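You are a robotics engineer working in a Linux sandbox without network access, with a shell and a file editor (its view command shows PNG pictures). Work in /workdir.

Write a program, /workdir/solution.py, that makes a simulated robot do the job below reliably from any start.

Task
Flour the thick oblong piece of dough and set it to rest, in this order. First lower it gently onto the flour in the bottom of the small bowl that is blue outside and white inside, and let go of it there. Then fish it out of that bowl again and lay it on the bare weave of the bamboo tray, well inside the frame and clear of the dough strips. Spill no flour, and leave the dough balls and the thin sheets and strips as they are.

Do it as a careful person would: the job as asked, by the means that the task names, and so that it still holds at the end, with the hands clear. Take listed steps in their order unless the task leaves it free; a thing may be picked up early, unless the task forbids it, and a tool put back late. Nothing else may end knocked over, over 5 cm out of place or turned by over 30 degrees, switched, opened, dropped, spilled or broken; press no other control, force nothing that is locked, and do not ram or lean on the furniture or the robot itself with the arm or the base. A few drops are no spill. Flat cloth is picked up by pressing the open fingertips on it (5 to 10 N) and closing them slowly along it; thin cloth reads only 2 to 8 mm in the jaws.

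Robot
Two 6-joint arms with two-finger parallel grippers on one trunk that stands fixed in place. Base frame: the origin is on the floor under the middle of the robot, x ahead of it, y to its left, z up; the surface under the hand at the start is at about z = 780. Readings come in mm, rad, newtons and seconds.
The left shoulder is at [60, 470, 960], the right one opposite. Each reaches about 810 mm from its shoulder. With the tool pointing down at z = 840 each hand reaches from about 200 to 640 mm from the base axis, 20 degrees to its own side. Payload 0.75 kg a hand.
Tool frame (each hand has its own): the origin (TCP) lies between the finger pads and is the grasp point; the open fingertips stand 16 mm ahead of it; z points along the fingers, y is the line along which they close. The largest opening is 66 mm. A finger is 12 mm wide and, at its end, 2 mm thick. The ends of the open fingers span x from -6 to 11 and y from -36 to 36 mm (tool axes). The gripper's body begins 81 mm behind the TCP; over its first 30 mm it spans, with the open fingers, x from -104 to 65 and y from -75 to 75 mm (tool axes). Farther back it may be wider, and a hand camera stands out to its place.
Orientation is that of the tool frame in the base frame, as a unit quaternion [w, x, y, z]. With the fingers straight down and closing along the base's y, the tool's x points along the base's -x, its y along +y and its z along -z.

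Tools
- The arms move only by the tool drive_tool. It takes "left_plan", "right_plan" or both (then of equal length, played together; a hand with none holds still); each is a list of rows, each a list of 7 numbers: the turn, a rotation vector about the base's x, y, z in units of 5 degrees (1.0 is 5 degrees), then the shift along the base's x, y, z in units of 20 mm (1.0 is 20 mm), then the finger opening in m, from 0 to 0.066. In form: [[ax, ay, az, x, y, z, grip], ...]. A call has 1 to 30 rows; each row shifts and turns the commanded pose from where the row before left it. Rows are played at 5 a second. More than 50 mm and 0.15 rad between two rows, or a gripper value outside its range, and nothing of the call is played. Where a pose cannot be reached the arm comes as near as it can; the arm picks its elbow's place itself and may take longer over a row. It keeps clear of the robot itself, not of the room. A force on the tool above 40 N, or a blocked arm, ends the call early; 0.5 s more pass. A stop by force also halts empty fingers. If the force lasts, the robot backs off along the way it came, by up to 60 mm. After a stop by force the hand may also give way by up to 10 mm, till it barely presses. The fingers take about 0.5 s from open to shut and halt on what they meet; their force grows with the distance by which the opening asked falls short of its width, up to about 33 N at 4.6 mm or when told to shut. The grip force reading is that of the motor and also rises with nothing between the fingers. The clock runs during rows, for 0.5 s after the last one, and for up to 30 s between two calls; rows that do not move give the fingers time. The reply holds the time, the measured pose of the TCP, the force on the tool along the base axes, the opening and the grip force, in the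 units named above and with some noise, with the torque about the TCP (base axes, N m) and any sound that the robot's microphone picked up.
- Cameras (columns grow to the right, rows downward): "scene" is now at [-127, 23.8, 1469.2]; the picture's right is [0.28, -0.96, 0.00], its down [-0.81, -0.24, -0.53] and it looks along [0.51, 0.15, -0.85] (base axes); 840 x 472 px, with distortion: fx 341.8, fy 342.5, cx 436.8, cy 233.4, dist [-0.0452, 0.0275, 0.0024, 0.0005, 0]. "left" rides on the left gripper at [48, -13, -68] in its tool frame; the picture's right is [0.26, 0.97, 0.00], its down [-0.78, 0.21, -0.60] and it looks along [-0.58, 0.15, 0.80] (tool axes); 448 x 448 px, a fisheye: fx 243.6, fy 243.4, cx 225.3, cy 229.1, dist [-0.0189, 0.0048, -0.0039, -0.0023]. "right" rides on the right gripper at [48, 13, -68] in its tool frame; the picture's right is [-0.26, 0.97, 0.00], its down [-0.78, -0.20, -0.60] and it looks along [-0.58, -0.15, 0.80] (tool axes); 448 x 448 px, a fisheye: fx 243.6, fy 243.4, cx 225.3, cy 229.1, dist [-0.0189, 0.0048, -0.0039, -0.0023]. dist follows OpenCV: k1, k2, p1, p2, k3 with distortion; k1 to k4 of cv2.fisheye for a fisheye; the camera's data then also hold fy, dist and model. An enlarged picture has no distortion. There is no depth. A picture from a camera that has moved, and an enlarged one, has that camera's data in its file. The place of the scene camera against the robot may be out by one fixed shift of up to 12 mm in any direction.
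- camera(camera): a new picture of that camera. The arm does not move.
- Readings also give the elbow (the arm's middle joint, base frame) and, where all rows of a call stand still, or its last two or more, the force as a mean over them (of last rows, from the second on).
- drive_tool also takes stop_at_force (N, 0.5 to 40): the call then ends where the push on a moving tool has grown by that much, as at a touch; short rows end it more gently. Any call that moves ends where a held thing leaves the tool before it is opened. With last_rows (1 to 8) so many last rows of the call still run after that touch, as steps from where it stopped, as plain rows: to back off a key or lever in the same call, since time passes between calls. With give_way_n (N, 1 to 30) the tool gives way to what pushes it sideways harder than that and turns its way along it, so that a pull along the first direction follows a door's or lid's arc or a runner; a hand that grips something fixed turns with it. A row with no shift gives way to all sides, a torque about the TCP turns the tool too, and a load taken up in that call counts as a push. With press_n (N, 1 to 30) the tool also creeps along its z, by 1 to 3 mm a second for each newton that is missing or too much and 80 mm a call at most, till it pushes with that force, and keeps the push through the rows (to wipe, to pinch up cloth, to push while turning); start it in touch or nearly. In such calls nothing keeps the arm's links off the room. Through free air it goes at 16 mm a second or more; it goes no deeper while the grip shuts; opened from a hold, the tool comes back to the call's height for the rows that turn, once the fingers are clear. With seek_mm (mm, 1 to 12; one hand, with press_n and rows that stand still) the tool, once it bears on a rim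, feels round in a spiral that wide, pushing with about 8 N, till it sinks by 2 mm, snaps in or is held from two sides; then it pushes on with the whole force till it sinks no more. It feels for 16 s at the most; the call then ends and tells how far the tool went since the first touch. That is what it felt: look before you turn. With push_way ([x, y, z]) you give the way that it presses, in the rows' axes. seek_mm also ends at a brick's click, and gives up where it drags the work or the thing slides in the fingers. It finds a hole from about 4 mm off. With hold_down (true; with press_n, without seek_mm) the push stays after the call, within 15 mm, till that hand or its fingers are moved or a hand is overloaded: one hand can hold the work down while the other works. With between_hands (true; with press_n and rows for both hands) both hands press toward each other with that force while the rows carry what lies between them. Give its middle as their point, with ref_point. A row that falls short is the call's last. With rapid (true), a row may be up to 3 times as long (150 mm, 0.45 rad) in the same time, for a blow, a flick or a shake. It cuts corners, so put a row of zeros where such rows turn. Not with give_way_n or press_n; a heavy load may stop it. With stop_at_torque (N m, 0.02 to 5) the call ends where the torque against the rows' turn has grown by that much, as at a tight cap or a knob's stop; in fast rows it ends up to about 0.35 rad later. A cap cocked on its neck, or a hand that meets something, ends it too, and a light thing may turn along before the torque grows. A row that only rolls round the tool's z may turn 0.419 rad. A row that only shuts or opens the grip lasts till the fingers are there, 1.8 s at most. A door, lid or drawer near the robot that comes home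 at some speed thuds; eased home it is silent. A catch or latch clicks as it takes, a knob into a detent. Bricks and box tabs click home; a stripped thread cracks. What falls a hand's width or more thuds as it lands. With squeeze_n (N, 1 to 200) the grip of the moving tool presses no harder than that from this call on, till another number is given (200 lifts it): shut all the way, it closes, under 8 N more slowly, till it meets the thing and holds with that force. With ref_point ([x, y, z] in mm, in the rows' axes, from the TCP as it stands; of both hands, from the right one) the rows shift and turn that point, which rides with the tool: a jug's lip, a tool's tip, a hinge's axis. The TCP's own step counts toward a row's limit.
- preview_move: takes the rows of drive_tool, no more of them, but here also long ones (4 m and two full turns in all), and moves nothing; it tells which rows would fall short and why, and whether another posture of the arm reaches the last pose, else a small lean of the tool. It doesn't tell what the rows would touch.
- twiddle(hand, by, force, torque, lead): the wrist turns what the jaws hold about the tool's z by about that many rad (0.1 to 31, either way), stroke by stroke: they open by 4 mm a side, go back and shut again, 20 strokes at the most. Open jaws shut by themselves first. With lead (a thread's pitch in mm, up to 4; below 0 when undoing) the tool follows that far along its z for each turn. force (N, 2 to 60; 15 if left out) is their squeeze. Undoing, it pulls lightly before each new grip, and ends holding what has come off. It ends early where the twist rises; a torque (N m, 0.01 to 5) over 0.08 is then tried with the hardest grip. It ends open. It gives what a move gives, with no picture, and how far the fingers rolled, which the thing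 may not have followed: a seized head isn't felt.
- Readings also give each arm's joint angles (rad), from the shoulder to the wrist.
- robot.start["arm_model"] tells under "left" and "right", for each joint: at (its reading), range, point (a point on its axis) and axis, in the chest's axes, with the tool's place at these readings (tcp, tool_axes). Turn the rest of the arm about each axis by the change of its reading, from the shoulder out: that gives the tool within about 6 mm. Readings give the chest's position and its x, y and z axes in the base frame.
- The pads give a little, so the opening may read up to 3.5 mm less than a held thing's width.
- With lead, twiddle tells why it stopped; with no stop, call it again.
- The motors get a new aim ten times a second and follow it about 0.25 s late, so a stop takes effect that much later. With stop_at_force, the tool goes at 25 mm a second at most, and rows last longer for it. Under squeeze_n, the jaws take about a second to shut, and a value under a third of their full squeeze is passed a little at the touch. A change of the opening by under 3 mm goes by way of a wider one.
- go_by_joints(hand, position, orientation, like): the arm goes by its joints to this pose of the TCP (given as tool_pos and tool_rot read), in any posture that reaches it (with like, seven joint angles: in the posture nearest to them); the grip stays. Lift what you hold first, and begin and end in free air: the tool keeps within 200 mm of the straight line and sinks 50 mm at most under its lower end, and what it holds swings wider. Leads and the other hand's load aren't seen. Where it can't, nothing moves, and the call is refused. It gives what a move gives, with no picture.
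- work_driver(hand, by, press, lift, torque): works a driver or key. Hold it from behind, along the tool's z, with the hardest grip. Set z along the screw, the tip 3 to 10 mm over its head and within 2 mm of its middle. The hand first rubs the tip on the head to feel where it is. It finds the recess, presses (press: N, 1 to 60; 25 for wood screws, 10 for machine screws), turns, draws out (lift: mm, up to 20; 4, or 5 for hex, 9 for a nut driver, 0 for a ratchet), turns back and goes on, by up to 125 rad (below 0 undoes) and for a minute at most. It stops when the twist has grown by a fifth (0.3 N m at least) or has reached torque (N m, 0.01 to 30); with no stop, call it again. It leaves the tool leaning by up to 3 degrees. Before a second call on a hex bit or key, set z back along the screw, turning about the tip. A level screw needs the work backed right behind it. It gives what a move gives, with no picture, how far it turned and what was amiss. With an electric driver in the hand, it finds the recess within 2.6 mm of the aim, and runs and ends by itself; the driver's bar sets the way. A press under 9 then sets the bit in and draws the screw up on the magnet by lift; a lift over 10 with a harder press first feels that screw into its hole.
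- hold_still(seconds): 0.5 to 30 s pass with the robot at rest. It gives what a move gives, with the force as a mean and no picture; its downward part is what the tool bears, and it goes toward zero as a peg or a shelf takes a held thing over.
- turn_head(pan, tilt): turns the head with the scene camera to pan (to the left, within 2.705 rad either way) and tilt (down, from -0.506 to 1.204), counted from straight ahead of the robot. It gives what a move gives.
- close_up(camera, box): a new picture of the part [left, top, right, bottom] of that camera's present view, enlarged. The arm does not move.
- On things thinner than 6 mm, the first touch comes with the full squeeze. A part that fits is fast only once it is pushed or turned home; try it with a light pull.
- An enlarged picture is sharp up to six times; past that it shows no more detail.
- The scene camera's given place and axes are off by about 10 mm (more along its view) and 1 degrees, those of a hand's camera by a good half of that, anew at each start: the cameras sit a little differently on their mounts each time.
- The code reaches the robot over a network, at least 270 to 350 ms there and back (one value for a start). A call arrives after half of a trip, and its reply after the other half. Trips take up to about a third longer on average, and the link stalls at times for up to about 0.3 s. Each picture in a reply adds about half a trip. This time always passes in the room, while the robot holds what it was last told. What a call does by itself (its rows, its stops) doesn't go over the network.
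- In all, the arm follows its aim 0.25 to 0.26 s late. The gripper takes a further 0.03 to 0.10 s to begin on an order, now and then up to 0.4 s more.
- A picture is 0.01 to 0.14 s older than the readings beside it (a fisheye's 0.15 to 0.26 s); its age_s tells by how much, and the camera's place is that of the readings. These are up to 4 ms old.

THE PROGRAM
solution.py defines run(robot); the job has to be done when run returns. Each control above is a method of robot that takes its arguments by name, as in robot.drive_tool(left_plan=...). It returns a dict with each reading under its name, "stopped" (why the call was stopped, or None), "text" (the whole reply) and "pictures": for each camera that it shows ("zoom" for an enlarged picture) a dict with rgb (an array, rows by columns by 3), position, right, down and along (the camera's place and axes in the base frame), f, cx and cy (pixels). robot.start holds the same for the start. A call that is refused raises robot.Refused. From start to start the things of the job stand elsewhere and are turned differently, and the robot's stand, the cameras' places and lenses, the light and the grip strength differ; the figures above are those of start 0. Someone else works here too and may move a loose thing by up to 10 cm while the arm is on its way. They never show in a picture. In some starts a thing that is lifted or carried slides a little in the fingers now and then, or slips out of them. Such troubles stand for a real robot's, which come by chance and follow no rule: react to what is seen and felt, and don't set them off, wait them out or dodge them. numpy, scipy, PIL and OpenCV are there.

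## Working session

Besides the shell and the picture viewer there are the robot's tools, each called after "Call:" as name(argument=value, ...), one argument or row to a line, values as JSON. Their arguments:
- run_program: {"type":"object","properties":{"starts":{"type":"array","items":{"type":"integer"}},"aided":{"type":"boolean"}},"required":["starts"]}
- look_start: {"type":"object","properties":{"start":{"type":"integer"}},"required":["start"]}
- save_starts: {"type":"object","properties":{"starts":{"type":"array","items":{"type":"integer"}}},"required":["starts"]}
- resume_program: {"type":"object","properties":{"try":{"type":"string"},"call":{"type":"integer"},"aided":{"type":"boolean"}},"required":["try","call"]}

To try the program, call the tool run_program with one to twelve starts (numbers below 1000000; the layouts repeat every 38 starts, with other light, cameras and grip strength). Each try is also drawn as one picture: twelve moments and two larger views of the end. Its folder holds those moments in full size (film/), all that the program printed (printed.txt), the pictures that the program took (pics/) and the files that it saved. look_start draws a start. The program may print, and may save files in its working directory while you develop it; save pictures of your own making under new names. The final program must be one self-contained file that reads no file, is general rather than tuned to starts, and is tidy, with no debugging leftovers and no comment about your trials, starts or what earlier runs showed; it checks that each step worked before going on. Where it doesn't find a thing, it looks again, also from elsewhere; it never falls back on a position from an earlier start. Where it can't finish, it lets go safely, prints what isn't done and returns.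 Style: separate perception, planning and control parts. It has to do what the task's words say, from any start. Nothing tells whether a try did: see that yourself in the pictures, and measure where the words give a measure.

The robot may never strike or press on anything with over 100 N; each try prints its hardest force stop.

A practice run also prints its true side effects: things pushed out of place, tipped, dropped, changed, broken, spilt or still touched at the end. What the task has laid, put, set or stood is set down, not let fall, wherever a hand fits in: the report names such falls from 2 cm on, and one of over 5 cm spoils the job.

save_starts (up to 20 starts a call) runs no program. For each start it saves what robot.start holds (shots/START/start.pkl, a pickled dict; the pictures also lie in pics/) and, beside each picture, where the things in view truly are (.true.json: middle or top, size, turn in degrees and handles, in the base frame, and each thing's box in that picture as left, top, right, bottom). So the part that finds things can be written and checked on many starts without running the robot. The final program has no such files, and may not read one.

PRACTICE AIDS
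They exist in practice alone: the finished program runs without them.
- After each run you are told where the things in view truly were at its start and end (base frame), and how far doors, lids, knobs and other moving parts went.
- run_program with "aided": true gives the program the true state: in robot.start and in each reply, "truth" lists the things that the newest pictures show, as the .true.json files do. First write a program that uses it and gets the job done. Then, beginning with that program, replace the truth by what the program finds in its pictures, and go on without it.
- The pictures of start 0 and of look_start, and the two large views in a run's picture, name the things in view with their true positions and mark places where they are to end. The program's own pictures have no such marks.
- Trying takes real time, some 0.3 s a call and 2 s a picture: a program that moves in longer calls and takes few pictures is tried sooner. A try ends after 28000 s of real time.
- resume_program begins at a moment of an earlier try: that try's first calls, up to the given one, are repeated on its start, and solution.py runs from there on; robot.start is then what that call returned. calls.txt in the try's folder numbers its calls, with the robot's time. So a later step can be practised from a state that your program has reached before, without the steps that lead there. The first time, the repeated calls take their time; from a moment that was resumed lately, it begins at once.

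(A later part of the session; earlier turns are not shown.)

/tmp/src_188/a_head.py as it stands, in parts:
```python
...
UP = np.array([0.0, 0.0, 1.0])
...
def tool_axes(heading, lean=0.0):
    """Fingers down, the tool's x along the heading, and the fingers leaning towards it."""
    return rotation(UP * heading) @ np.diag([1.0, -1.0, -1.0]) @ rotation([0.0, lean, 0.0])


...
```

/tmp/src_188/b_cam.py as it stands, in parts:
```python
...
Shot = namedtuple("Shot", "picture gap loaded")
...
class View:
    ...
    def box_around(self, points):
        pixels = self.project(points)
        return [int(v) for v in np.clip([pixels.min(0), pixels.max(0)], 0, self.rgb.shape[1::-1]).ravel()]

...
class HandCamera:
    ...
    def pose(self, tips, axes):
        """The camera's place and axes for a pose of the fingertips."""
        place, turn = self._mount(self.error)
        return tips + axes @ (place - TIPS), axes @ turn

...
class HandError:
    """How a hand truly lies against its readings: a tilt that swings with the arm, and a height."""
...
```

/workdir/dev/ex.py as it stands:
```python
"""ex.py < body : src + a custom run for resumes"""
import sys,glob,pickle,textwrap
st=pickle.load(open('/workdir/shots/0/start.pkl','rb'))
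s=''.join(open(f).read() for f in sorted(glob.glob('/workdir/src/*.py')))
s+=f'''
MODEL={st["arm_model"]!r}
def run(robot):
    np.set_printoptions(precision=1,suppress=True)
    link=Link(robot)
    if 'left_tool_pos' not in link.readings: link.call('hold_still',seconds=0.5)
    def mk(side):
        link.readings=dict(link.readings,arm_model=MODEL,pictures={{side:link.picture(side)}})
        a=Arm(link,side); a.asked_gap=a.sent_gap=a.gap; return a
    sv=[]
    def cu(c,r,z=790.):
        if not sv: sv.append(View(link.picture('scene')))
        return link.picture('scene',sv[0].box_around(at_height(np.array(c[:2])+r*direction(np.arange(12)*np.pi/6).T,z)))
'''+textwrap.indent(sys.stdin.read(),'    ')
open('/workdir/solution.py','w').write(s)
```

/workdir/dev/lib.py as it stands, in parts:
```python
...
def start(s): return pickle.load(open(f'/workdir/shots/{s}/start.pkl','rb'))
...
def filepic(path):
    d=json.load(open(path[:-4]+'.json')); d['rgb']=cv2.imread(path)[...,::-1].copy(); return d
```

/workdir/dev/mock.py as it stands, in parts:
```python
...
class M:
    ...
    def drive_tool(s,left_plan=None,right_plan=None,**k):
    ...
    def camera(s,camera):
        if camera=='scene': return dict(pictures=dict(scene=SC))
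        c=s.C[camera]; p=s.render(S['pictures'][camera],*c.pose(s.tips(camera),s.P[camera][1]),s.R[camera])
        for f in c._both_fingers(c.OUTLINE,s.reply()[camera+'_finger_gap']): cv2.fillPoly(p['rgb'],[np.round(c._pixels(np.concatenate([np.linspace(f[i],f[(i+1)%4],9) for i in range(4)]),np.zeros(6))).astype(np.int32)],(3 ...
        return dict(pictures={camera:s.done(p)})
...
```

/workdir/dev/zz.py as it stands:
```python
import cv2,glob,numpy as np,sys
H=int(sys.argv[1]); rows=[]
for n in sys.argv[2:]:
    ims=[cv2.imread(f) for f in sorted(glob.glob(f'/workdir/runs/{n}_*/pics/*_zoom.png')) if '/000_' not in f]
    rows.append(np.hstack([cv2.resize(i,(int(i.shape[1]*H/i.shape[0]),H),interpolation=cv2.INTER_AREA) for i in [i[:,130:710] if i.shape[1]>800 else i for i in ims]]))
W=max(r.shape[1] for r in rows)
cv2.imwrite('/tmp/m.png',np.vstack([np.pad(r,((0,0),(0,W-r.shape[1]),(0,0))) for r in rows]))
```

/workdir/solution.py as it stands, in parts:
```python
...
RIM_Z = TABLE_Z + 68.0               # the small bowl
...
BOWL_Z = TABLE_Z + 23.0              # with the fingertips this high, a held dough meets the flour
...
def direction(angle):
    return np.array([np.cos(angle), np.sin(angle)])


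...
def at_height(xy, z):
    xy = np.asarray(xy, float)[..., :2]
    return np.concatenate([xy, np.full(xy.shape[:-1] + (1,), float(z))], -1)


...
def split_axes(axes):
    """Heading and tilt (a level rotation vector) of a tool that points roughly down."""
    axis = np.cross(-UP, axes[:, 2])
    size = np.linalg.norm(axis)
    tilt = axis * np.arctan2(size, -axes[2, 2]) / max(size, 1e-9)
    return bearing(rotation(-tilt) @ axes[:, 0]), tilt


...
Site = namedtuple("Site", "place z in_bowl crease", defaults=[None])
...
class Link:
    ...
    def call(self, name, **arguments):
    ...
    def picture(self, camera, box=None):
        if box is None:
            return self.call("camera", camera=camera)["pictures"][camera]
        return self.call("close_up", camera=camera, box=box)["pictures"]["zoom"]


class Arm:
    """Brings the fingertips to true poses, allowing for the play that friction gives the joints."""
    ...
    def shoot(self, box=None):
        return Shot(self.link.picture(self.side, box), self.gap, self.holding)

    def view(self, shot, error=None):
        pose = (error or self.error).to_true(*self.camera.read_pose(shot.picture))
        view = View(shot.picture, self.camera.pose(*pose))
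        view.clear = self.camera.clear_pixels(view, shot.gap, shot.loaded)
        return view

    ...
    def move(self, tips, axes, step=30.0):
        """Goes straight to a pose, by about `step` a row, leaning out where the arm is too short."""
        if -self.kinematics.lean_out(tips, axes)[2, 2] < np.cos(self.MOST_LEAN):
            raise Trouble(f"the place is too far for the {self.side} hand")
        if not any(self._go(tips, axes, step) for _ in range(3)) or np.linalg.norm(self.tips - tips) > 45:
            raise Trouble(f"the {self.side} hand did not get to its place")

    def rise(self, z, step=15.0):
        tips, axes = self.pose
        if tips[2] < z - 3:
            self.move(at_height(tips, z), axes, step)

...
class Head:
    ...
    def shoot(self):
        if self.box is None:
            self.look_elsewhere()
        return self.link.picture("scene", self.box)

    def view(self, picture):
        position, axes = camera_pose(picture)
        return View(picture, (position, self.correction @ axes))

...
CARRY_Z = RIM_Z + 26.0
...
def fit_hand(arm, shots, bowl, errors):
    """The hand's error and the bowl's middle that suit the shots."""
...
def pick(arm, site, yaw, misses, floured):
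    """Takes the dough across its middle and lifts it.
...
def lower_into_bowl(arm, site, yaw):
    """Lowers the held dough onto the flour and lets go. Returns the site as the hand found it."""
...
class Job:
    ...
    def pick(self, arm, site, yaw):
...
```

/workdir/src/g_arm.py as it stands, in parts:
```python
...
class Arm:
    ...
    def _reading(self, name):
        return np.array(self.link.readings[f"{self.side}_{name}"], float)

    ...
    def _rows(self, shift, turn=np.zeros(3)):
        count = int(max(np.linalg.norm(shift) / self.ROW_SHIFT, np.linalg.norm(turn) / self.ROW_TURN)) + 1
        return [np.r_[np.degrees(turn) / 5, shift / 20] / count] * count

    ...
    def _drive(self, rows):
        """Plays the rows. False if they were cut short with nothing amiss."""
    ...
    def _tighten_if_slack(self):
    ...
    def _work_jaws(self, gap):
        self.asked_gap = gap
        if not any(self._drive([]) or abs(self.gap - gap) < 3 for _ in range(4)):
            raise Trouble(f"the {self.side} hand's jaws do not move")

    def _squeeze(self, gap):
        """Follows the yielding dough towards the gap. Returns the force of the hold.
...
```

View /tmp/m.png

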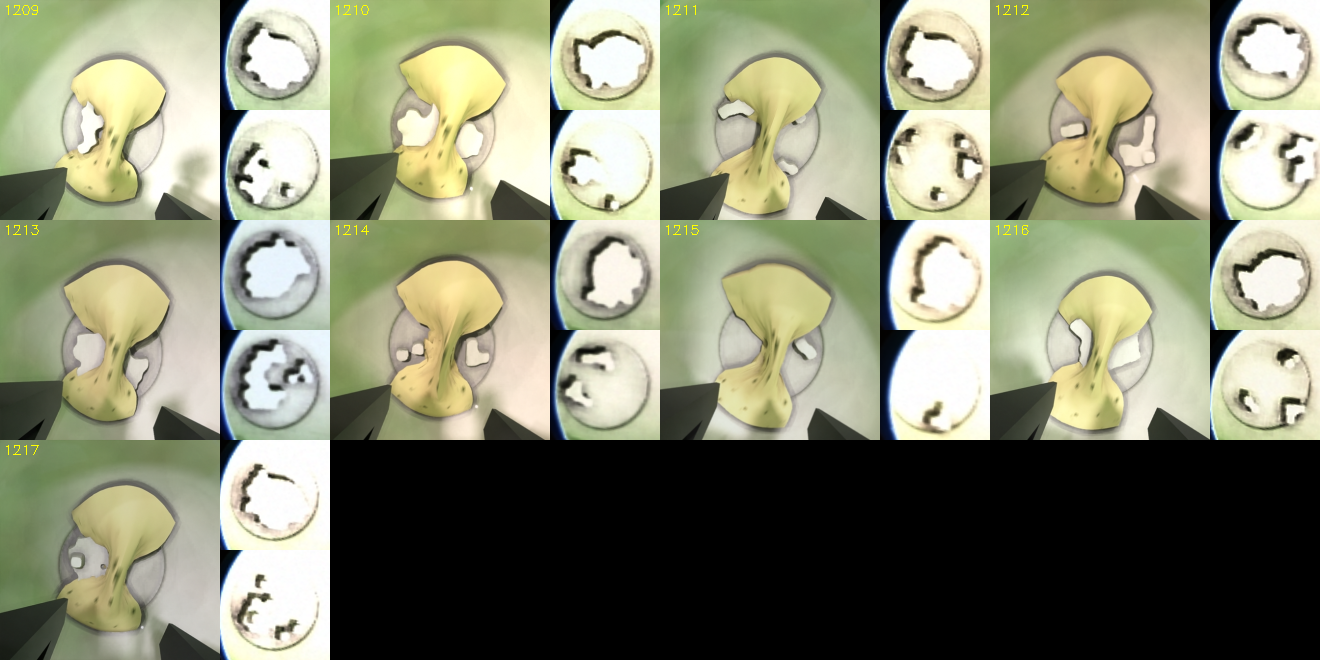

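Call:
save_starts(
  starts=[1215,1178,1211],
)

```text
shots/1215: start.pkl, pics/000_scene.true.json, pics/000_right.true.json, pics/000_left.true.json
shots/1178: start.pkl, pics/000_scene.true.json, pics/000_right.true.json, pics/000_left.true.json
shots/1211: start.pkl, pics/000_scene.true.json, pics/000_right.true.json, pics/000_left.true.json
```

```bash
cd /workdir/dev; cat > cal.py <<'E'
from lib import *
run,side,bx,by=sys.argv[1],sys.argv[2],*map(float,sys.argv[3:5])
class L: pass
lk=L(); lk.readings=start(int(run.split('start')[1])); a=Arm(lk,side)
fs=[f for f in sorted(glob.glob(f'/workdir/runs/{run}/pics/*_{side}.png')) if '/000_' not in f][:4]
shots=[Shot(filepic(f),g,False) for f,g in zip(fs,(44,22,66,36))]
g=[HandError(a.shoulder,(r,p,0.,0.)) for r in (0,-4,4) for p in (0,-4,4,-8,8)]
e,b=fit_hand(a,shots,np.array([bx,by]),g)
print(f"a=mk({side!r}); a.error=HandError(a.shoulder,{np.r_[np.degrees(e.tilt),e.lift[2]].round(3).tolist()}); a.camera.error=np.array({a.camera.error.round(3).tolist()}); b=np.array({b.round(1).tolist()})")
E
python cal.py 203_start1215 left 394 103 | tee /tmp/c1215; python cal.py 177_start1178 left 283 183 | tee /tmp/c1178;  python cal.py 203_start1211 left 364 120 | tee /tmp/c1211; grep -n "class HandError" -A12 ../src/b_cam.py
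cat > lo.sh <<'E'
#!/bin/bash
# lo.sh start 'python settings' : lower, look, fish out, look
cd /workdir
{ cat /tmp/c$1; cat <<X
dz=0; pz=0; fish=True
$2
def tr(t):
    T=[x for x in robot.camera(camera=a.side).get('truth',[]) if x['name'].startswith('flatt')][0]
    print(t,a.tips-np.r_[b,0],a.gap,np.array(T['centre'])-np.r_[b,0],T.get('size'),end=' | ')
def look(): link.picture(a.side,a.view(a.shoot()).box_around(at_height(b+45*direction(np.arange(12)*np.pi/6).T,792.)))
a.holding=True; a.asked_gap=a.sent_gap=7.; a.asked_squeeze=a.sent_squeeze=2.
site=Site(b,BOWL_Z+dz,True); yaw=split_axes(a.pose[1])[0]
lg=a.let_go
def let_go(g):
    a.let_go=lg; tr('down'); lg(g)
a.let_go=let_go
tr('held')
s=lower_into_bowl(a,site,yaw); a.rise(CARRY_Z,8.); tr('free'); look()
if fish:
    pick(a,s._replace(z=BOWL_Z+pz),yaw,0,True); tr('out')
    a.move(at_height(b+(-60,200),CARRY_Z+30),a.pose[1],25); cu(b,45)
X
} | python dev/ex.py
sed -i 's/for z in (CARRY_Z - 4, RIM_Z + 10, RIM_Z - 15):/for z in (RIM_Z - 15,):/' solution.py
E
chmod +x lo.sh; ./lo.sh 1215 'dz=0'
```

```text
a=mk('left'); a.error=HandError(a.shoulder,[-1.557, 0.032, 4.199, 1.451]); a.camera.error=np.array([-3.512, 2.846, -4.833, 0.167, -0.329, -0.435]); b=np.array([398.0, 102.1])
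a=mk('left'); a.error=HandError(a.shoulder,[-1.657, 2.73, -1.612, 2.135]); a.camera.error=np.array([1.889, 5.659, -3.61, -0.379, -0.14, -0.55]); b=np.array([285.1, 174.5])
a=mk('left'); a.error=HandError(a.shoulder,[-1.291, 0.075, 1.783, 2.297]); a.camera.error=np.array([-3.085, -7.518, -0.132, -0.575, -0.147, -0.003]); b=np.array([367.9, 116.2])
182:class HandError:
183-    """How a hand truly lies against its readings: a tilt that swings with the arm, and a height."""
184-
185-    def __init__(self, shoulder, values=(0.0, 0.0, 0.0, 0.0)):
186-        self.shoulder = shoulder
187-        self.tilt, self.lift = np.radians(values[:3]), values[3] * UP
188-
189-    def _turn(self, tips):
190-        return rotation(rotation(UP * bearing(tips - self.shoulder)) @ self.tilt)
191-
192-    def to_true(self, tips, axes):
193-        return tips + self.lift, self._turn(tips) @ axes
194-
```

Call:
resume_program(
  try="203_start1215",
  call=96,
  aided=true,
)

```text
start 1215: the program ran to its end; ended at 236 s after 44 calls; force stops 0; side effects: dough piece is still touched; something was spilt; picture: runs/206_start1215/film.png
truly, at the start (base frame, mm): flattened dough piece middle [477.0, -215.0, 784.0]; cereal bowl middle [394.0, 103.0, 814.0], turned -168.0 degrees; bamboo tray middle [780.0, 422.0, 796.0], turned -90.0 degrees; dough lump middle [666.0, 74.0, 827.0]; floury dough bowl middle [658.0, 58.0, 827.0], turned -90.0 degrees
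truly, at the end (base frame, mm): flattened dough piece middle [337.0, 300.0, 905.0]; cereal bowl middle [394.0, 103.0, 814.0], turned -168.0 degrees; bamboo tray middle [780.0, 422.0, 796.0], turned -90.0 degrees; pasta machine crank middle [553.0, -495.0, 871.0], turned to -0.0 degrees (shut 0.0, open 360.0); left wide noodle roller middle [613.0, -600.0, 887.0], turned to 0.0 degrees (shut 0.0, open 360.0); right wide noodle roller middle [612.0, -617.0, 887.0], turned to 0.0 degrees (shut 0.0, open 360.0); left fine noodle roller middle [611.0, -635.0, 887.0], turned to 0.0 degrees (shut 0.0, open 360.0); plain roller middle [616.0, -548.0, 880.0], turned to -0.0 degrees (shut 0.0, open 360.0); right fine noodle roller middle [610.0, -652.0, 887.0], turned to 0.0 degrees (shut 0.0, open 360.0); dough lump middle [666.0, 74.0, 827.0]; floury dough bowl middle [658.0, 58.0, 827.0], turned -90.0 degrees
truly, parts that move: pasta machine crank turns from 0 (shut) to 360 (open) degrees: -0 at the start, -0 to -0 on the way, -0 at the end; right wide noodle roller turns from 0 (shut) to 360 (open) degrees: 0 at the start, 0 to 0 on the way, 0 at the end; plain roller turns from 0 (shut) to 360 (open) degrees: -0 at the start, -0 to -0 on the way, -0 at the end; right fine noodle roller turns from 0 (shut) to 360 (open) degrees: 0 at the start, 0 to 0 on the way, 0 at the end; thickness dial turns from 0 (shut) to 270 (open) degrees: 45 at the start, 45 to 45 on the way, 45 at the end; left wide noodle roller turns from 0 (shut) to 360 (open) degrees: 0 at the start, 0 to 0 on the way, 0 at the end; left fine noodle roller turns from 0 (shut) to 360 (open) degrees: 0 at the start, 0 to 0 on the way, 0 at the end
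held [ -1.8   0.5 857.3] 7.5 [ -6.    0.9 859. ] None | down [ -0.5  -0.6 801.8] 7.5 [ -4.   -0.1 807. ] None | free [ -0.2  -3.3 874.4] 38.2 [ -4.   -0.1 800. ] None | out [ -1.4   1.5 874.3] 4.9 [ -3.   -1.1 869. ] None |
```

```bash
cd /workdir/dev; ./lo.sh 1215 'dz=6'
```

```text
(no output)
```

Call:
resume_program(
  try="203_start1215",
  call=96,
  aided=true,
)

```text
start 1215: the program ran to its end; ended at 235 s after 44 calls; force stops 0; side effects: dough piece is still touched; something was spilt; picture: runs/207_start1215/film.png
truly, at the start (base frame, mm): flattened dough piece middle [477.0, -215.0, 784.0]; cereal bowl middle [394.0, 103.0, 814.0], turned -168.0 degrees; bamboo tray middle [780.0, 422.0, 796.0], turned -90.0 degrees; dough lump middle [666.0, 74.0, 827.0]; floury dough bowl middle [658.0, 58.0, 827.0], turned -90.0 degrees
truly, at the end (base frame, mm): flattened dough piece middle [336.0, 299.0, 906.0]; cereal bowl middle [394.0, 103.0, 814.0], turned -168.0 degrees; bamboo tray middle [780.0, 422.0, 796.0], turned -90.0 degrees; pasta machine crank middle [553.0, -495.0, 871.0], turned to -0.0 degrees (shut 0.0, open 360.0); left wide noodle roller middle [613.0, -600.0, 887.0], turned to 0.0 degrees (shut 0.0, open 360.0); right wide noodle roller middle [612.0, -617.0, 887.0], turned to 0.0 degrees (shut 0.0, open 360.0); left fine noodle roller middle [611.0, -635.0, 887.0], turned to 0.0 degrees (shut 0.0, open 360.0); plain roller middle [616.0, -548.0, 880.0], turned to -0.0 degrees (shut 0.0, open 360.0); right fine noodle roller middle [610.0, -652.0, 887.0], turned to 0.0 degrees (shut 0.0, open 360.0); dough lump middle [666.0, 74.0, 827.0]; floury dough bowl middle [658.0, 58.0, 827.0], turned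 -90.0 degrees
truly, parts that move: pasta machine crank turns from 0 (shut) to 360 (open) degrees: -0 at the start, -0 to -0 on the way, -0 at the end; left wide noodle roller turns from 0 (shut) to 360 (open) degrees: 0 at the start, 0 to 0 on the way, 0 at the end; right wide noodle roller turns from 0 (shut) to 360 (open) degrees: 0 at the start, 0 to 0 on the way, 0 at the end; left fine noodle roller turns from 0 (shut) to 360 (open) degrees: 0 at the start, 0 to 0 on the way, 0 at the end; plain roller turns from 0 (shut) to 360 (open) degrees: -0 at the start, -0 to -0 on the way, -0 at the end; right fine noodle roller turns from 0 (shut) to 360 (open) degrees: 0 at the start, 0 to 0 on the way, 0 at the end
held [ -1.8   0.5 857.3] 7.5 [ -6.    0.9 859. ] None | down [  1.   -1.6 810.1] 7.4 [ -3.   -1.1 813. ] None | free [  1.9  -4.4 872.8] 37.9 [ -3.   -0.1 801. ] None | out [ -0.6  -0.3 874.4] 5.8 [ -1.   -4.1 871. ] None |
```

```bash
cd /workdir; cp /tmp/final_188.py solution.py; python dev/zz.py 220 206 207
```

```text
(no output)
```

View /tmp/m.png

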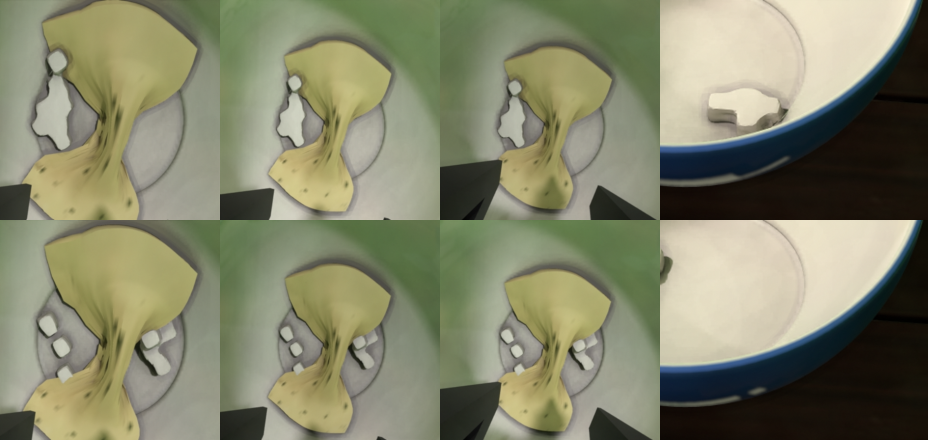

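```bash
cd /workdir/dev; sed -i 's/cu(b,45)/cu(b,75)/' lo.sh; ./lo.sh 1215 'dz=0; fish=False'
```

```text
(no output)
```

Call:
resume_program(
  try="203_start1215",
  call=96,
  aided=true,
)

```text
start 1215: the program ran to its end; ended at 198 s after 15 calls; force stops 0; side effects: none; picture: runs/208_start1215/film.png
truly, at the start (base frame, mm): flattened dough piece middle [477.0, -215.0, 784.0]; cereal bowl middle [394.0, 103.0, 814.0], turned -168.0 degrees; bamboo tray middle [780.0, 422.0, 796.0], turned -90.0 degrees; dough lump middle [666.0, 74.0, 827.0]; floury dough bowl middle [658.0, 58.0, 827.0], turned -90.0 degrees
truly, at the end (base frame, mm): flattened dough piece middle [395.0, 102.0, 800.0]; cereal bowl middle [394.0, 103.0, 814.0], turned -168.0 degrees; bamboo tray middle [780.0, 422.0, 796.0], turned -90.0 degrees; floury dough bowl middle [658.0, 58.0, 827.0], turned -90.0 degrees; dough lump middle [666.0, 74.0, 827.0]; pasta machine crank middle [553.0, -495.0, 871.0], turned to -0.0 degrees (shut 0.0, open 360.0); left wide noodle roller middle [613.0, -600.0, 887.0], turned to 0.0 degrees (shut 0.0, open 360.0); right wide noodle roller middle [612.0, -617.0, 887.0], turned to 0.0 degrees (shut 0.0, open 360.0); left fine noodle roller middle [611.0, -635.0, 887.0], turned to 0.0 degrees (shut 0.0, open 360.0); plain roller middle [616.0, -548.0, 880.0], turned to -0.0 degrees (shut 0.0, open 360.0); right fine noodle roller middle [610.0, -652.0, 887.0], turned to 0.0 degrees (shut 0.0, open 360.0); purple spatula middle [572.0, -296.0, 784.0], turned -151.0 degrees
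truly, parts that move: pasta machine crank turns from 0 (shut) to 360 (open) degrees: -0 at the start, -0 to -0 on the way, -0 at the end; left wide noodle roller turns from 0 (shut) to 360 (open) degrees: 0 at the start, 0 to 0 on the way, 0 at the end; right wide noodle roller turns from 0 (shut) to 360 (open) degrees: 0 at the start, 0 to 0 on the way, 0 at the end; left fine noodle roller turns from 0 (shut) to 360 (open) degrees: 0 at the start, 0 to 0 on the way, 0 at the end; plain roller turns from 0 (shut) to 360 (open) degrees: -0 at the start, -0 to -0 on the way, -0 at the end; right fine noodle roller turns from 0 (shut) to 360 (open) degrees: 0 at the start, 0 to 0 on the way, 0 at the end
held [ -1.8   0.5 857.3] 7.5 [ -6.    0.9 859. ] None | down [ -0.1  -1.  803.5] 7.5 [ -4.   -1.1 808. ] None | free [  0.6  -3.6 871.7] 38.2 [ -3.   -0.1 800. ] None |
```

```bash
cd /workdir/dev; ./lo.sh 1215 'dz=12'
```

```text
(no output)
```

Call:
resume_program(
  try="203_start1215",
  call=96,
  aided=true,
)

```text
start 1215: the program ran to its end; ended at 236 s after 45 calls; force stops 0; side effects: dough piece is still touched; something was spilt; picture: runs/209_start1215/film.png
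truly, at the start (base frame, mm): flattened dough piece middle [477.0, -215.0, 784.0]; cereal bowl middle [394.0, 103.0, 814.0], turned -168.0 degrees; bamboo tray middle [780.0, 422.0, 796.0], turned -90.0 degrees; dough lump middle [666.0, 74.0, 827.0]; floury dough bowl middle [658.0, 58.0, 827.0], turned -90.0 degrees
truly, at the end (base frame, mm): flattened dough piece middle [335.0, 303.0, 908.0]; cereal bowl middle [394.0, 103.0, 814.0], turned -168.0 degrees; bamboo tray middle [780.0, 422.0, 796.0], turned -90.0 degrees; pasta machine crank middle [553.0, -495.0, 871.0], turned to -0.0 degrees (shut 0.0, open 360.0); left wide noodle roller middle [613.0, -600.0, 887.0], turned to 0.0 degrees (shut 0.0, open 360.0); right wide noodle roller middle [612.0, -617.0, 887.0], turned to 0.0 degrees (shut 0.0, open 360.0); left fine noodle roller middle [611.0, -635.0, 887.0], turned to 0.0 degrees (shut 0.0, open 360.0); plain roller middle [616.0, -548.0, 880.0], turned to -0.0 degrees (shut 0.0, open 360.0); right fine noodle roller middle [610.0, -652.0, 887.0], turned to 0.0 degrees (shut 0.0, open 360.0); dough lump middle [666.0, 74.0, 827.0]; floury dough bowl middle [658.0, 58.0, 827.0], turned -90.0 degrees
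truly, parts that move: pasta machine crank turns from 0 (shut) to 360 (open) degrees: -0 at the start, -0 to -0 on the way, -0 at the end; left wide noodle roller turns from 0 (shut) to 360 (open) degrees: 0 at the start, 0 to 0 on the way, 0 at the end; right wide noodle roller turns from 0 (shut) to 360 (open) degrees: 0 at the start, 0 to 0 on the way, 0 at the end; left fine noodle roller turns from 0 (shut) to 360 (open) degrees: 0 at the start, 0 to 0 on the way, 0 at the end; plain roller turns from 0 (shut) to 360 (open) degrees: -0 at the start, -0 to -0 on the way, -0 at the end; right fine noodle roller turns from 0 (shut) to 360 (open) degrees: 0 at the start, 0 to 0 on the way, 0 at the end
held [ -1.8   0.5 857.3] 7.5 [ -6.    0.9 859. ] None | down [  4.2  -6.7 818.5] 7.4 [  0.   -6.1 821. ] None | free [  2.7  -7.4 864.2] 38.1 [  0.   -6.1 801. ] None | out [  2.7  -5.3 874.1] 4.9 [  1.   -7.1 871. ] None |
```

```bash
cd /workdir; cp /tmp/final_188.py solution.py; python dev/zz.py 220 208 209
```

```text
(no output)
```

View /tmp/m.png

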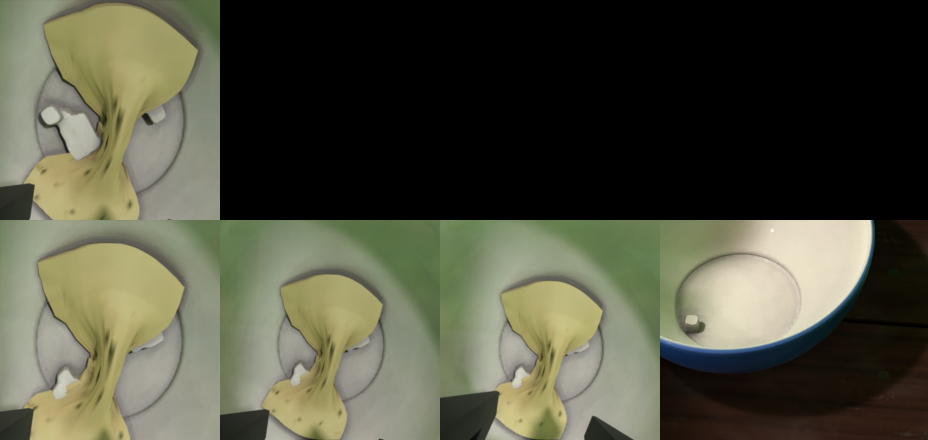

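```bash
cd /workdir/dev; ./lo.sh 1215 'dz=0; fish=False'; cat >> ../solution.py <<'E'
    for _ in range(2): link.call('hold_still',seconds=20.); look()
E
```

```text
(no output)
```

Call:
resume_program(
  try="203_start1215",
  call=96,
  aided=true,
)

```text
start 1215: the program ran to its end; ended at 242 s after 21 calls; force stops 0; side effects: none; picture: runs/210_start1215/film.png
truly, at the start (base frame, mm): flattened dough piece middle [477.0, -215.0, 784.0]; cereal bowl middle [394.0, 103.0, 814.0], turned -168.0 degrees; bamboo tray middle [780.0, 422.0, 796.0], turned -90.0 degrees; dough lump middle [666.0, 74.0, 827.0]; floury dough bowl middle [658.0, 58.0, 827.0], turned -90.0 degrees
truly, at the end (base frame, mm): flattened dough piece middle [395.0, 102.0, 800.0]; cereal bowl middle [394.0, 103.0, 814.0], turned -168.0 degrees; bamboo tray middle [780.0, 422.0, 796.0], turned -90.0 degrees; floury dough bowl middle [658.0, 58.0, 827.0], turned -90.0 degrees; dough lump middle [666.0, 74.0, 827.0]; pasta machine crank middle [553.0, -495.0, 871.0], turned to -0.0 degrees (shut 0.0, open 360.0); left wide noodle roller middle [613.0, -600.0, 887.0], turned to 0.0 degrees (shut 0.0, open 360.0); right wide noodle roller middle [612.0, -617.0, 887.0], turned to 0.0 degrees (shut 0.0, open 360.0); left fine noodle roller middle [611.0, -635.0, 887.0], turned to 0.0 degrees (shut 0.0, open 360.0); plain roller middle [616.0, -548.0, 880.0], turned to -0.0 degrees (shut 0.0, open 360.0); right fine noodle roller middle [610.0, -652.0, 887.0], turned to 0.0 degrees (shut 0.0, open 360.0); purple spatula middle [572.0, -296.0, 784.0], turned -151.0 degrees
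truly, parts that move: pasta machine crank turns from 0 (shut) to 360 (open) degrees: -0 at the start, -0 to -0 on the way, -0 at the end; left wide noodle roller turns from 0 (shut) to 360 (open) degrees: 0 at the start, 0 to 0 on the way, 0 at the end; right wide noodle roller turns from 0 (shut) to 360 (open) degrees: 0 at the start, 0 to 0 on the way, 0 at the end; left fine noodle roller turns from 0 (shut) to 360 (open) degrees: 0 at the start, 0 to 0 on the way, 0 at the end; plain roller turns from 0 (shut) to 360 (open) degrees: -0 at the start, -0 to -0 on the way, -0 at the end; right fine noodle roller turns from 0 (shut) to 360 (open) degrees: 0 at the start, 0 to 0 on the way, 0 at the end
held [ -1.8   0.5 857.3] 7.5 [ -6.    0.9 859. ] None | down [ -0.2  -0.9 803.5] 7.5 [ -4.   -1.1 808. ] None | free [  0.5  -3.4 872.7] 38.2 [ -3.   -0.1 800. ] None |
```

```bash
cd /workdir/dev; cat > /tmp/v1 <<'E'
def pinch():
    for steps in (2,1,0): a._work_jaws(8.6+steps*3.6)
    link.picture(a.side,[144,144,304,304]); tr('neck')
    a.asked_gap=a.sent_gap=4.5; a.asked_squeeze=4.
    print(a._drive([np.zeros(6)]*2+a._rows(5*UP)*3),a.gap,a._reading('finger_force'),end=' '); tr('up')
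    print(a._squeeze(4.5),end=' '); link.picture(a.side,[144,144,304,304])
    a.holding=True; a._tighten_if_slack()
a.pinch=pinch
E
./lo.sh 1215 "$(cat /tmp/v1)"
```

```text
(no output)
```

Call:
resume_program(
  try="203_start1215",
  call=96,
  aided=true,
)

```text
start 1215: the program ran to its end; ended at 235 s after 46 calls; force stops 0; side effects: dough piece is still touched; something was spilt; picture: runs/211_start1215/film.png
truly, at the start (base frame, mm): flattened dough piece middle [477.0, -215.0, 784.0]; cereal bowl middle [394.0, 103.0, 814.0], turned -168.0 degrees; bamboo tray middle [780.0, 422.0, 796.0], turned -90.0 degrees; dough lump middle [666.0, 74.0, 827.0]; floury dough bowl middle [658.0, 58.0, 827.0], turned -90.0 degrees
truly, at the end (base frame, mm): flattened dough piece middle [336.0, 298.0, 907.0]; cereal bowl middle [394.0, 103.0, 814.0], turned -168.0 degrees; bamboo tray middle [780.0, 422.0, 796.0], turned -90.0 degrees; pasta machine crank middle [553.0, -495.0, 871.0], turned to -0.0 degrees (shut 0.0, open 360.0); left wide noodle roller middle [613.0, -600.0, 887.0], turned to 0.0 degrees (shut 0.0, open 360.0); right wide noodle roller middle [612.0, -617.0, 887.0], turned to 0.0 degrees (shut 0.0, open 360.0); left fine noodle roller middle [611.0, -635.0, 887.0], turned to 0.0 degrees (shut 0.0, open 360.0); plain roller middle [616.0, -548.0, 880.0], turned to -0.0 degrees (shut 0.0, open 360.0); right fine noodle roller middle [610.0, -652.0, 887.0], turned to 0.0 degrees (shut 0.0, open 360.0); dough lump middle [666.0, 74.0, 827.0]; floury dough bowl middle [658.0, 58.0, 827.0], turned -90.0 degrees
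truly, parts that move: pasta machine crank turns from 0 (shut) to 360 (open) degrees: -0 at the start, -0 to -0 on the way, -0 at the end; left wide noodle roller turns from 0 (shut) to 360 (open) degrees: 0 at the start, 0 to 0 on the way, 0 at the end; right wide noodle roller turns from 0 (shut) to 360 (open) degrees: 0 at the start, 0 to 0 on the way, 0 at the end; left fine noodle roller turns from 0 (shut) to 360 (open) degrees: 0 at the start, 0 to 0 on the way, 0 at the end; plain roller turns from 0 (shut) to 360 (open) degrees: -0 at the start, -0 to -0 on the way, -0 at the end; right fine noodle roller turns from 0 (shut) to 360 (open) degrees: 0 at the start, 0 to 0 on the way, 0 at the end
held [ -1.8   0.5 857.3] 7.5 [ -6.    0.9 859. ] None | down [ -0.1  -1.2 803.4] 7.5 [ -4.   -1.1 808. ] None | free [ -0.3  -3.5 872.1] 38.1 [ -3.   -0.1 800. ] None | neck [ -2.8   0.5 800.7] 9.1 [ -5.   -2.1 801. ] None | True 5.1 2.1 up [ -5.4   4.2 804.5] 5.1 [ -7.    1.9 803. ] None | 2.3 out [  3.3  -5.5 878.8] 5.2 [  2.   -7.1 874. ] None |
```

```bash
cd /workdir; cp /tmp/final_188.py solution.py; python dev/zz.py 220 210 211
```

```text
(no output)
```

View /tmp/m.png

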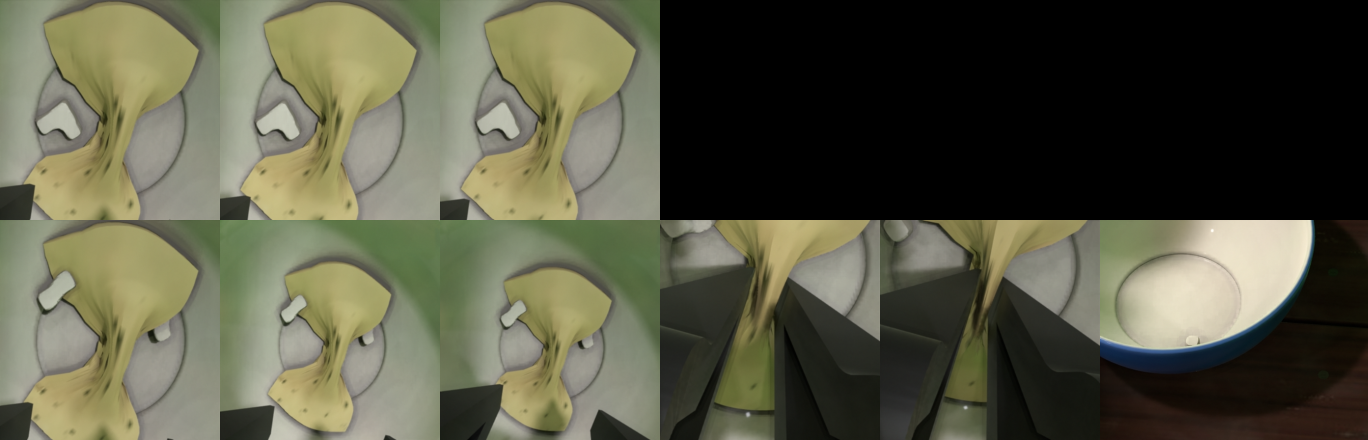

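```bash
cd /workdir/dev; cat > /tmp/v2 <<'E'
op=a.pinch
class Fin(Exception): pass
def pinch():
    op(); a.move(at_height(a.tips,825),a.pose[1],5.); link.call('hold_still',seconds=3.); tr('low'); link.picture(a.side,[124,74,324,274]); raise Fin
a.pinch=pinch
E
./lo.sh 1215 "$(cat /tmp/v2)"; cat >> ../solution.py <<'E'
_r=run
def run(robot):
    try: _r(robot)
    except Exception as e: print(repr(e))
E
```

```text
(no output)
```

Call:
resume_program(
  try="203_start1215",
  call=96,
  aided=true,
)

```text
start 1215: the program ran to its end; ended at 232 s after 40 calls; force stops 0; side effects: dough piece is still touched; picture: runs/212_start1215/film.png
truly, at the start (base frame, mm): flattened dough piece middle [477.0, -215.0, 784.0]; cereal bowl middle [394.0, 103.0, 814.0], turned -168.0 degrees; bamboo tray middle [780.0, 422.0, 796.0], turned -90.0 degrees; dough lump middle [666.0, 74.0, 827.0]; floury dough bowl middle [658.0, 58.0, 827.0], turned -90.0 degrees
truly, at the end (base frame, mm): flattened dough piece middle [395.0, 101.0, 820.0]; cereal bowl middle [394.0, 103.0, 814.0], turned -168.0 degrees; bamboo tray middle [780.0, 422.0, 796.0], turned -90.0 degrees; floury dough bowl middle [658.0, 58.0, 827.0], turned -90.0 degrees; dough lump middle [666.0, 74.0, 827.0]; pasta machine crank middle [553.0, -495.0, 871.0], turned to -0.0 degrees (shut 0.0, open 360.0); left wide noodle roller middle [613.0, -600.0, 887.0], turned to 0.0 degrees (shut 0.0, open 360.0); right wide noodle roller middle [612.0, -617.0, 887.0], turned to 0.0 degrees (shut 0.0, open 360.0); left fine noodle roller middle [611.0, -635.0, 887.0], turned to 0.0 degrees (shut 0.0, open 360.0); plain roller middle [616.0, -548.0, 880.0], turned to -0.0 degrees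 (shut 0.0, open 360.0); right fine noodle roller middle [610.0, -652.0, 887.0], turned to 0.0 degrees (shut 0.0, open 360.0); purple spatula middle [572.0, -296.0, 784.0], turned -151.0 degrees
truly, parts that move: pasta machine crank turns from 0 (shut) to 360 (open) degrees: -0 at the start, -0 to -0 on the way, -0 at the end; left wide noodle roller turns from 0 (shut) to 360 (open) degrees: 0 at the start, 0 to 0 on the way, 0 at the end; right wide noodle roller turns from 0 (shut) to 360 (open) degrees: 0 at the start, 0 to 0 on the way, 0 at the end; left fine noodle roller turns from 0 (shut) to 360 (open) degrees: 0 at the start, 0 to 0 on the way, 0 at the end; plain roller turns from 0 (shut) to 360 (open) degrees: -0 at the start, -0 to -0 on the way, -0 at the end; right fine noodle roller turns from 0 (shut) to 360 (open) degrees: 0 at the start, 0 to 0 on the way, 0 at the end
held [ -1.8   0.5 857.3] 7.5 [ -6.    0.9 859. ] None | down [ -0.4  -0.6 803.5] 7.5 [ -4.   -0.1 808. ] None | free [  0.3  -3.1 872.7] 38.1 [ -4.    0.9 800. ] None | low [ -0.9   0.4 823.2] 5.1 [ -3.   -1.1 820. ] None | Fin()
```

```bash
cd /workdir; cp /tmp/final_188.py solution.py; python dev/zz.py 220 212
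```

```text
(no output)
```

View /tmp/m.png

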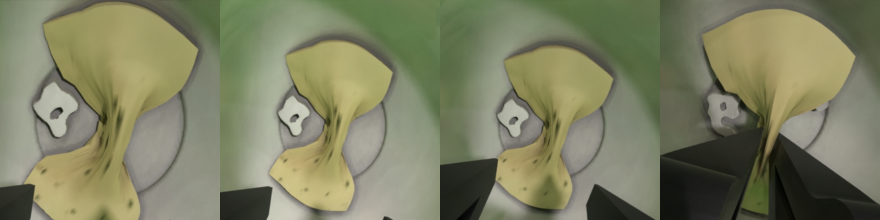

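```bash
cd /workdir; tail -3 runs/212_start1215/calls.txt; { cat /tmp/c1215; cat <<'E'
a.holding=True; a.asked_gap=a.sent_gap=4.5; a.asked_squeeze=a.sent_squeeze=2.
a.rise(880,8.); a.move(np.array([330.,380,1050]),tool_axes(np.pi),25); cu(b,75)
robot.drive_tool(left_plan=[[-1.0,0,0,0,0,0,.0045]]*22)
link.call('hold_still',seconds=.5); p=a.tips; print(p,a.pose[1][:,2]); cu(p,70,p[2])
E
} | python dev/ex.py
```

```text
134 230.4 s hold_still
135 230.8 s camera
136 231.3 s close_up
```

Call:
resume_program(
  try="212_start1215",
  call=134,
)

```text
start 1215: the program ran to its end; ended at 245 s after 8 calls; force stops 0; side effects: dough piece is still touched; picture: runs/213_start1215/film.png
truly, at the start (base frame, mm): flattened dough piece middle [477.0, -215.0, 784.0]; cereal bowl middle [394.0, 103.0, 814.0], turned -168.0 degrees; bamboo tray middle [780.0, 422.0, 796.0], turned -90.0 degrees; dough lump middle [666.0, 74.0, 827.0]; floury dough bowl middle [658.0, 58.0, 827.0], turned -90.0 degrees
truly, at the end (base frame, mm): flattened dough piece middle [330.0, 366.0, 1086.0]; cereal bowl middle [394.0, 103.0, 814.0], turned -168.0 degrees; bamboo tray middle [780.0, 422.0, 796.0], turned -90.0 degrees; pasta machine crank middle [553.0, -495.0, 871.0], turned to -0.0 degrees (shut 0.0, open 360.0); left wide noodle roller middle [613.0, -600.0, 887.0], turned to 0.0 degrees (shut 0.0, open 360.0); right wide noodle roller middle [612.0, -617.0, 887.0], turned to 0.0 degrees (shut 0.0, open 360.0); left fine noodle roller middle [611.0, -635.0, 887.0], turned to 0.0 degrees (shut 0.0, open 360.0); plain roller middle [616.0, -548.0, 880.0], turned to -0.0 degrees (shut 0.0, open 360.0); right fine noodle roller middle [610.0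, -652.0, 887.0], turned to 0.0 degrees (shut 0.0, open 360.0)
truly, parts that move: pasta machine crank turns from 0 (shut) to 360 (open) degrees: -0 at the start, -0 to -0 on the way, -0 at the end; left wide noodle roller turns from 0 (shut) to 360 (open) degrees: 0 at the start, 0 to 0 on the way, 0 at the end; right wide noodle roller turns from 0 (shut) to 360 (open) degrees: 0 at the start, 0 to 0 on the way, 0 at the end; left fine noodle roller turns from 0 (shut) to 360 (open) degrees: 0 at the start, 0 to 0 on the way, 0 at the end; plain roller turns from 0 (shut) to 360 (open) degrees: -0 at the start, -0 to -0 on the way, -0 at the end; right fine noodle roller turns from 0 (shut) to 360 (open) degrees: 0 at the start, 0 to 0 on the way, 0 at the end
[ 326.4  365.  1088.5] [ 0.1 -0.9  0.3]
```

```bash
cd /workdir; cp /tmp/final_188.py solution.py; python dev/zz.py 400 213
```

```text
(no output)
```

View /tmp/m.png

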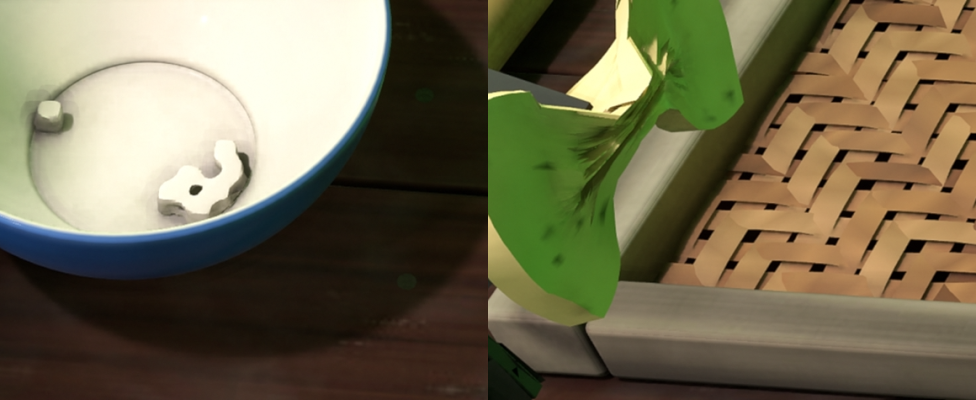

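```bash
cd /workdir; { cat /tmp/c1215; cat <<'E'
a.holding=True; a.asked_gap=a.sent_gap=4.5; a.asked_squeeze=a.sent_squeeze=2.
print(a.tips,a.gap); a.move(at_height(a.tips,825),a.pose[1],5.); link.call('hold_still',seconds=3.); print(a.tips); link.picture(a.side,[124,74,324,274])
E
} | python dev/ex.py
```

```text
(no output)
```

Call:
resume_program(
  try="203_start1215",
  call=131,
)

```text
start 1215: the program ran to its end; ended at 241 s after 4 calls; force stops 0; side effects: dough piece is still touched; something was spilt; picture: runs/214_start1215/film.png
truly, at the start (base frame, mm): flattened dough piece middle [477.0, -215.0, 784.0]; cereal bowl middle [394.0, 103.0, 814.0], turned -168.0 degrees; bamboo tray middle [780.0, 422.0, 796.0], turned -90.0 degrees; dough lump middle [666.0, 74.0, 827.0]; floury dough bowl middle [658.0, 58.0, 827.0], turned -90.0 degrees
truly, at the end (base frame, mm): flattened dough piece middle [394.0, 101.0, 818.0]; cereal bowl middle [394.0, 103.0, 814.0], turned -168.0 degrees; bamboo tray middle [780.0, 422.0, 796.0], turned -90.0 degrees; floury dough bowl middle [658.0, 58.0, 827.0], turned -90.0 degrees; dough lump middle [666.0, 74.0, 827.0]; pasta machine crank middle [553.0, -495.0, 871.0], turned to -0.0 degrees (shut 0.0, open 360.0); left wide noodle roller middle [613.0, -600.0, 887.0], turned to 0.0 degrees (shut 0.0, open 360.0); right wide noodle roller middle [612.0, -617.0, 887.0], turned to 0.0 degrees (shut 0.0, open 360.0); left fine noodle roller middle [611.0, -635.0, 887.0], turned to 0.0 degrees (shut 0.0, open 360.0); plain roller middle [616.0, -548.0, 880.0], turned to -0.0 degrees (shut 0.0, open 360.0); right fine noodle roller middle [610.0, -652.0, 887.0], turned to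 0.0 degrees (shut 0.0, open 360.0); purple spatula middle [572.0, -296.0, 784.0], turned -151.0 degrees
truly, parts that move: pasta machine crank turns from 0 (shut) to 360 (open) degrees: -0 at the start, -0 to -0 on the way, -0 at the end; left wide noodle roller turns from 0 (shut) to 360 (open) degrees: 0 at the start, 0 to 0 on the way, 0 at the end; right wide noodle roller turns from 0 (shut) to 360 (open) degrees: 0 at the start, 0 to 0 on the way, 0 at the end; left fine noodle roller turns from 0 (shut) to 360 (open) degrees: 0 at the start, 0 to 0 on the way, 0 at the end; plain roller turns from 0 (shut) to 360 (open) degrees: -0 at the start, -0 to -0 on the way, -0 at the end; right fine noodle roller turns from 0 (shut) to 360 (open) degrees: 0 at the start, 0 to 0 on the way, 0 at the end
[394.8 104.  802.3] 5.4
[395.6 102.8 824.7]
```

```bash
cd /workdir; cat >> solution.py <<'E'
    a.rise(880,8.); a.move(np.array([330.,380,1050]),tool_axes(np.pi),25); cu(b,75)
    robot.drive_tool(left_plan=[[-1.0,0,0,0,0,0,.0045]]*22)
    link.call('hold_still',seconds=.5); p=a.tips; cu(p+(0,40,0),80,p[2]-10)
E
```

```text
(no output)
```

Call:
resume_program(
  try="203_start1215",
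  call=131,
)

```text
start 1215: the program ran to its end; ended at 255 s after 11 calls; force stops 0; side effects: dough piece is still touched; something was spilt; picture: runs/215_start1215/film.png
truly, at the start (base frame, mm): flattened dough piece middle [477.0, -215.0, 784.0]; cereal bowl middle [394.0, 103.0, 814.0], turned -168.0 degrees; bamboo tray middle [780.0, 422.0, 796.0], turned -90.0 degrees; dough lump middle [666.0, 74.0, 827.0]; floury dough bowl middle [658.0, 58.0, 827.0], turned -90.0 degrees
truly, at the end (base frame, mm): flattened dough piece middle [337.0, 362.0, 1091.0]; cereal bowl middle [394.0, 103.0, 814.0], turned -168.0 degrees; bamboo tray middle [780.0, 422.0, 796.0], turned -90.0 degrees; pasta machine crank middle [553.0, -495.0, 871.0], turned to -0.0 degrees (shut 0.0, open 360.0); left wide noodle roller middle [613.0, -600.0, 887.0], turned to 0.0 degrees (shut 0.0, open 360.0); right wide noodle roller middle [612.0, -617.0, 887.0], turned to 0.0 degrees (shut 0.0, open 360.0); left fine noodle roller middle [611.0, -635.0, 887.0], turned to 0.0 degrees (shut 0.0, open 360.0); plain roller middle [616.0, -548.0, 880.0], turned to -0.0 degrees (shut 0.0, open 360.0); right fine noodle roller middle [610.0, -652.0, 887.0], turned to 0.0 degrees (shut 0.0, open 360.0)
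truly, parts that move: pasta machine crank turns from 0 (shut) to 360 (open) degrees: -0 at the start, -0 to -0 on the way, -0 at the end; left wide noodle roller turns from 0 (shut) to 360 (open) degrees: 0 at the start, 0 to 0 on the way, 0 at the end; right wide noodle roller turns from 0 (shut) to 360 (open) degrees: 0 at the start, 0 to 0 on the way, 0 at the end; left fine noodle roller turns from 0 (shut) to 360 (open) degrees: 0 at the start, 0 to 0 on the way, 0 at the end; plain roller turns from 0 (shut) to 360 (open) degrees: -0 at the start, -0 to -0 on the way, -0 at the end; right fine noodle roller turns from 0 (shut) to 360 (open) degrees: 0 at the start, 0 to 0 on the way, 0 at the end
[394.8 104.  802.3] 5.4
[395.6 102.8 824.2]
```

```bash
cd /workdir; cp /tmp/final_188.py solution.py; python dev/zz.py 330 215
```

```text
(no output)
```

View /tmp/m.png

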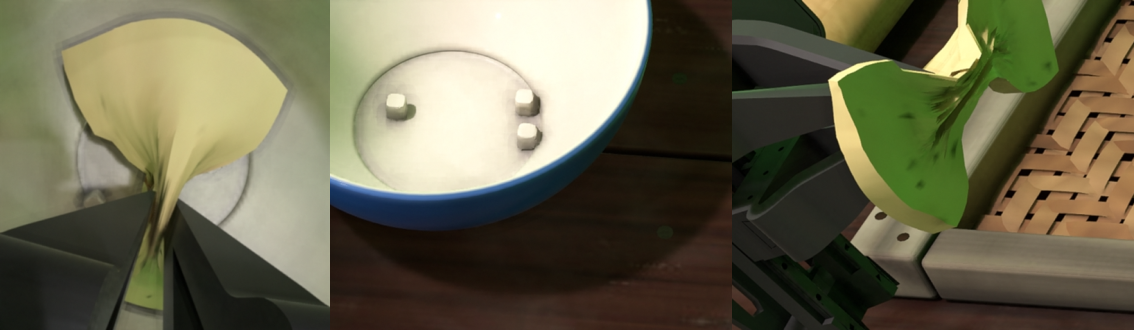

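```bash
cd /workdir/dev; ./lo.sh 1215 'dz=-6'
```

```text
(no output)
```

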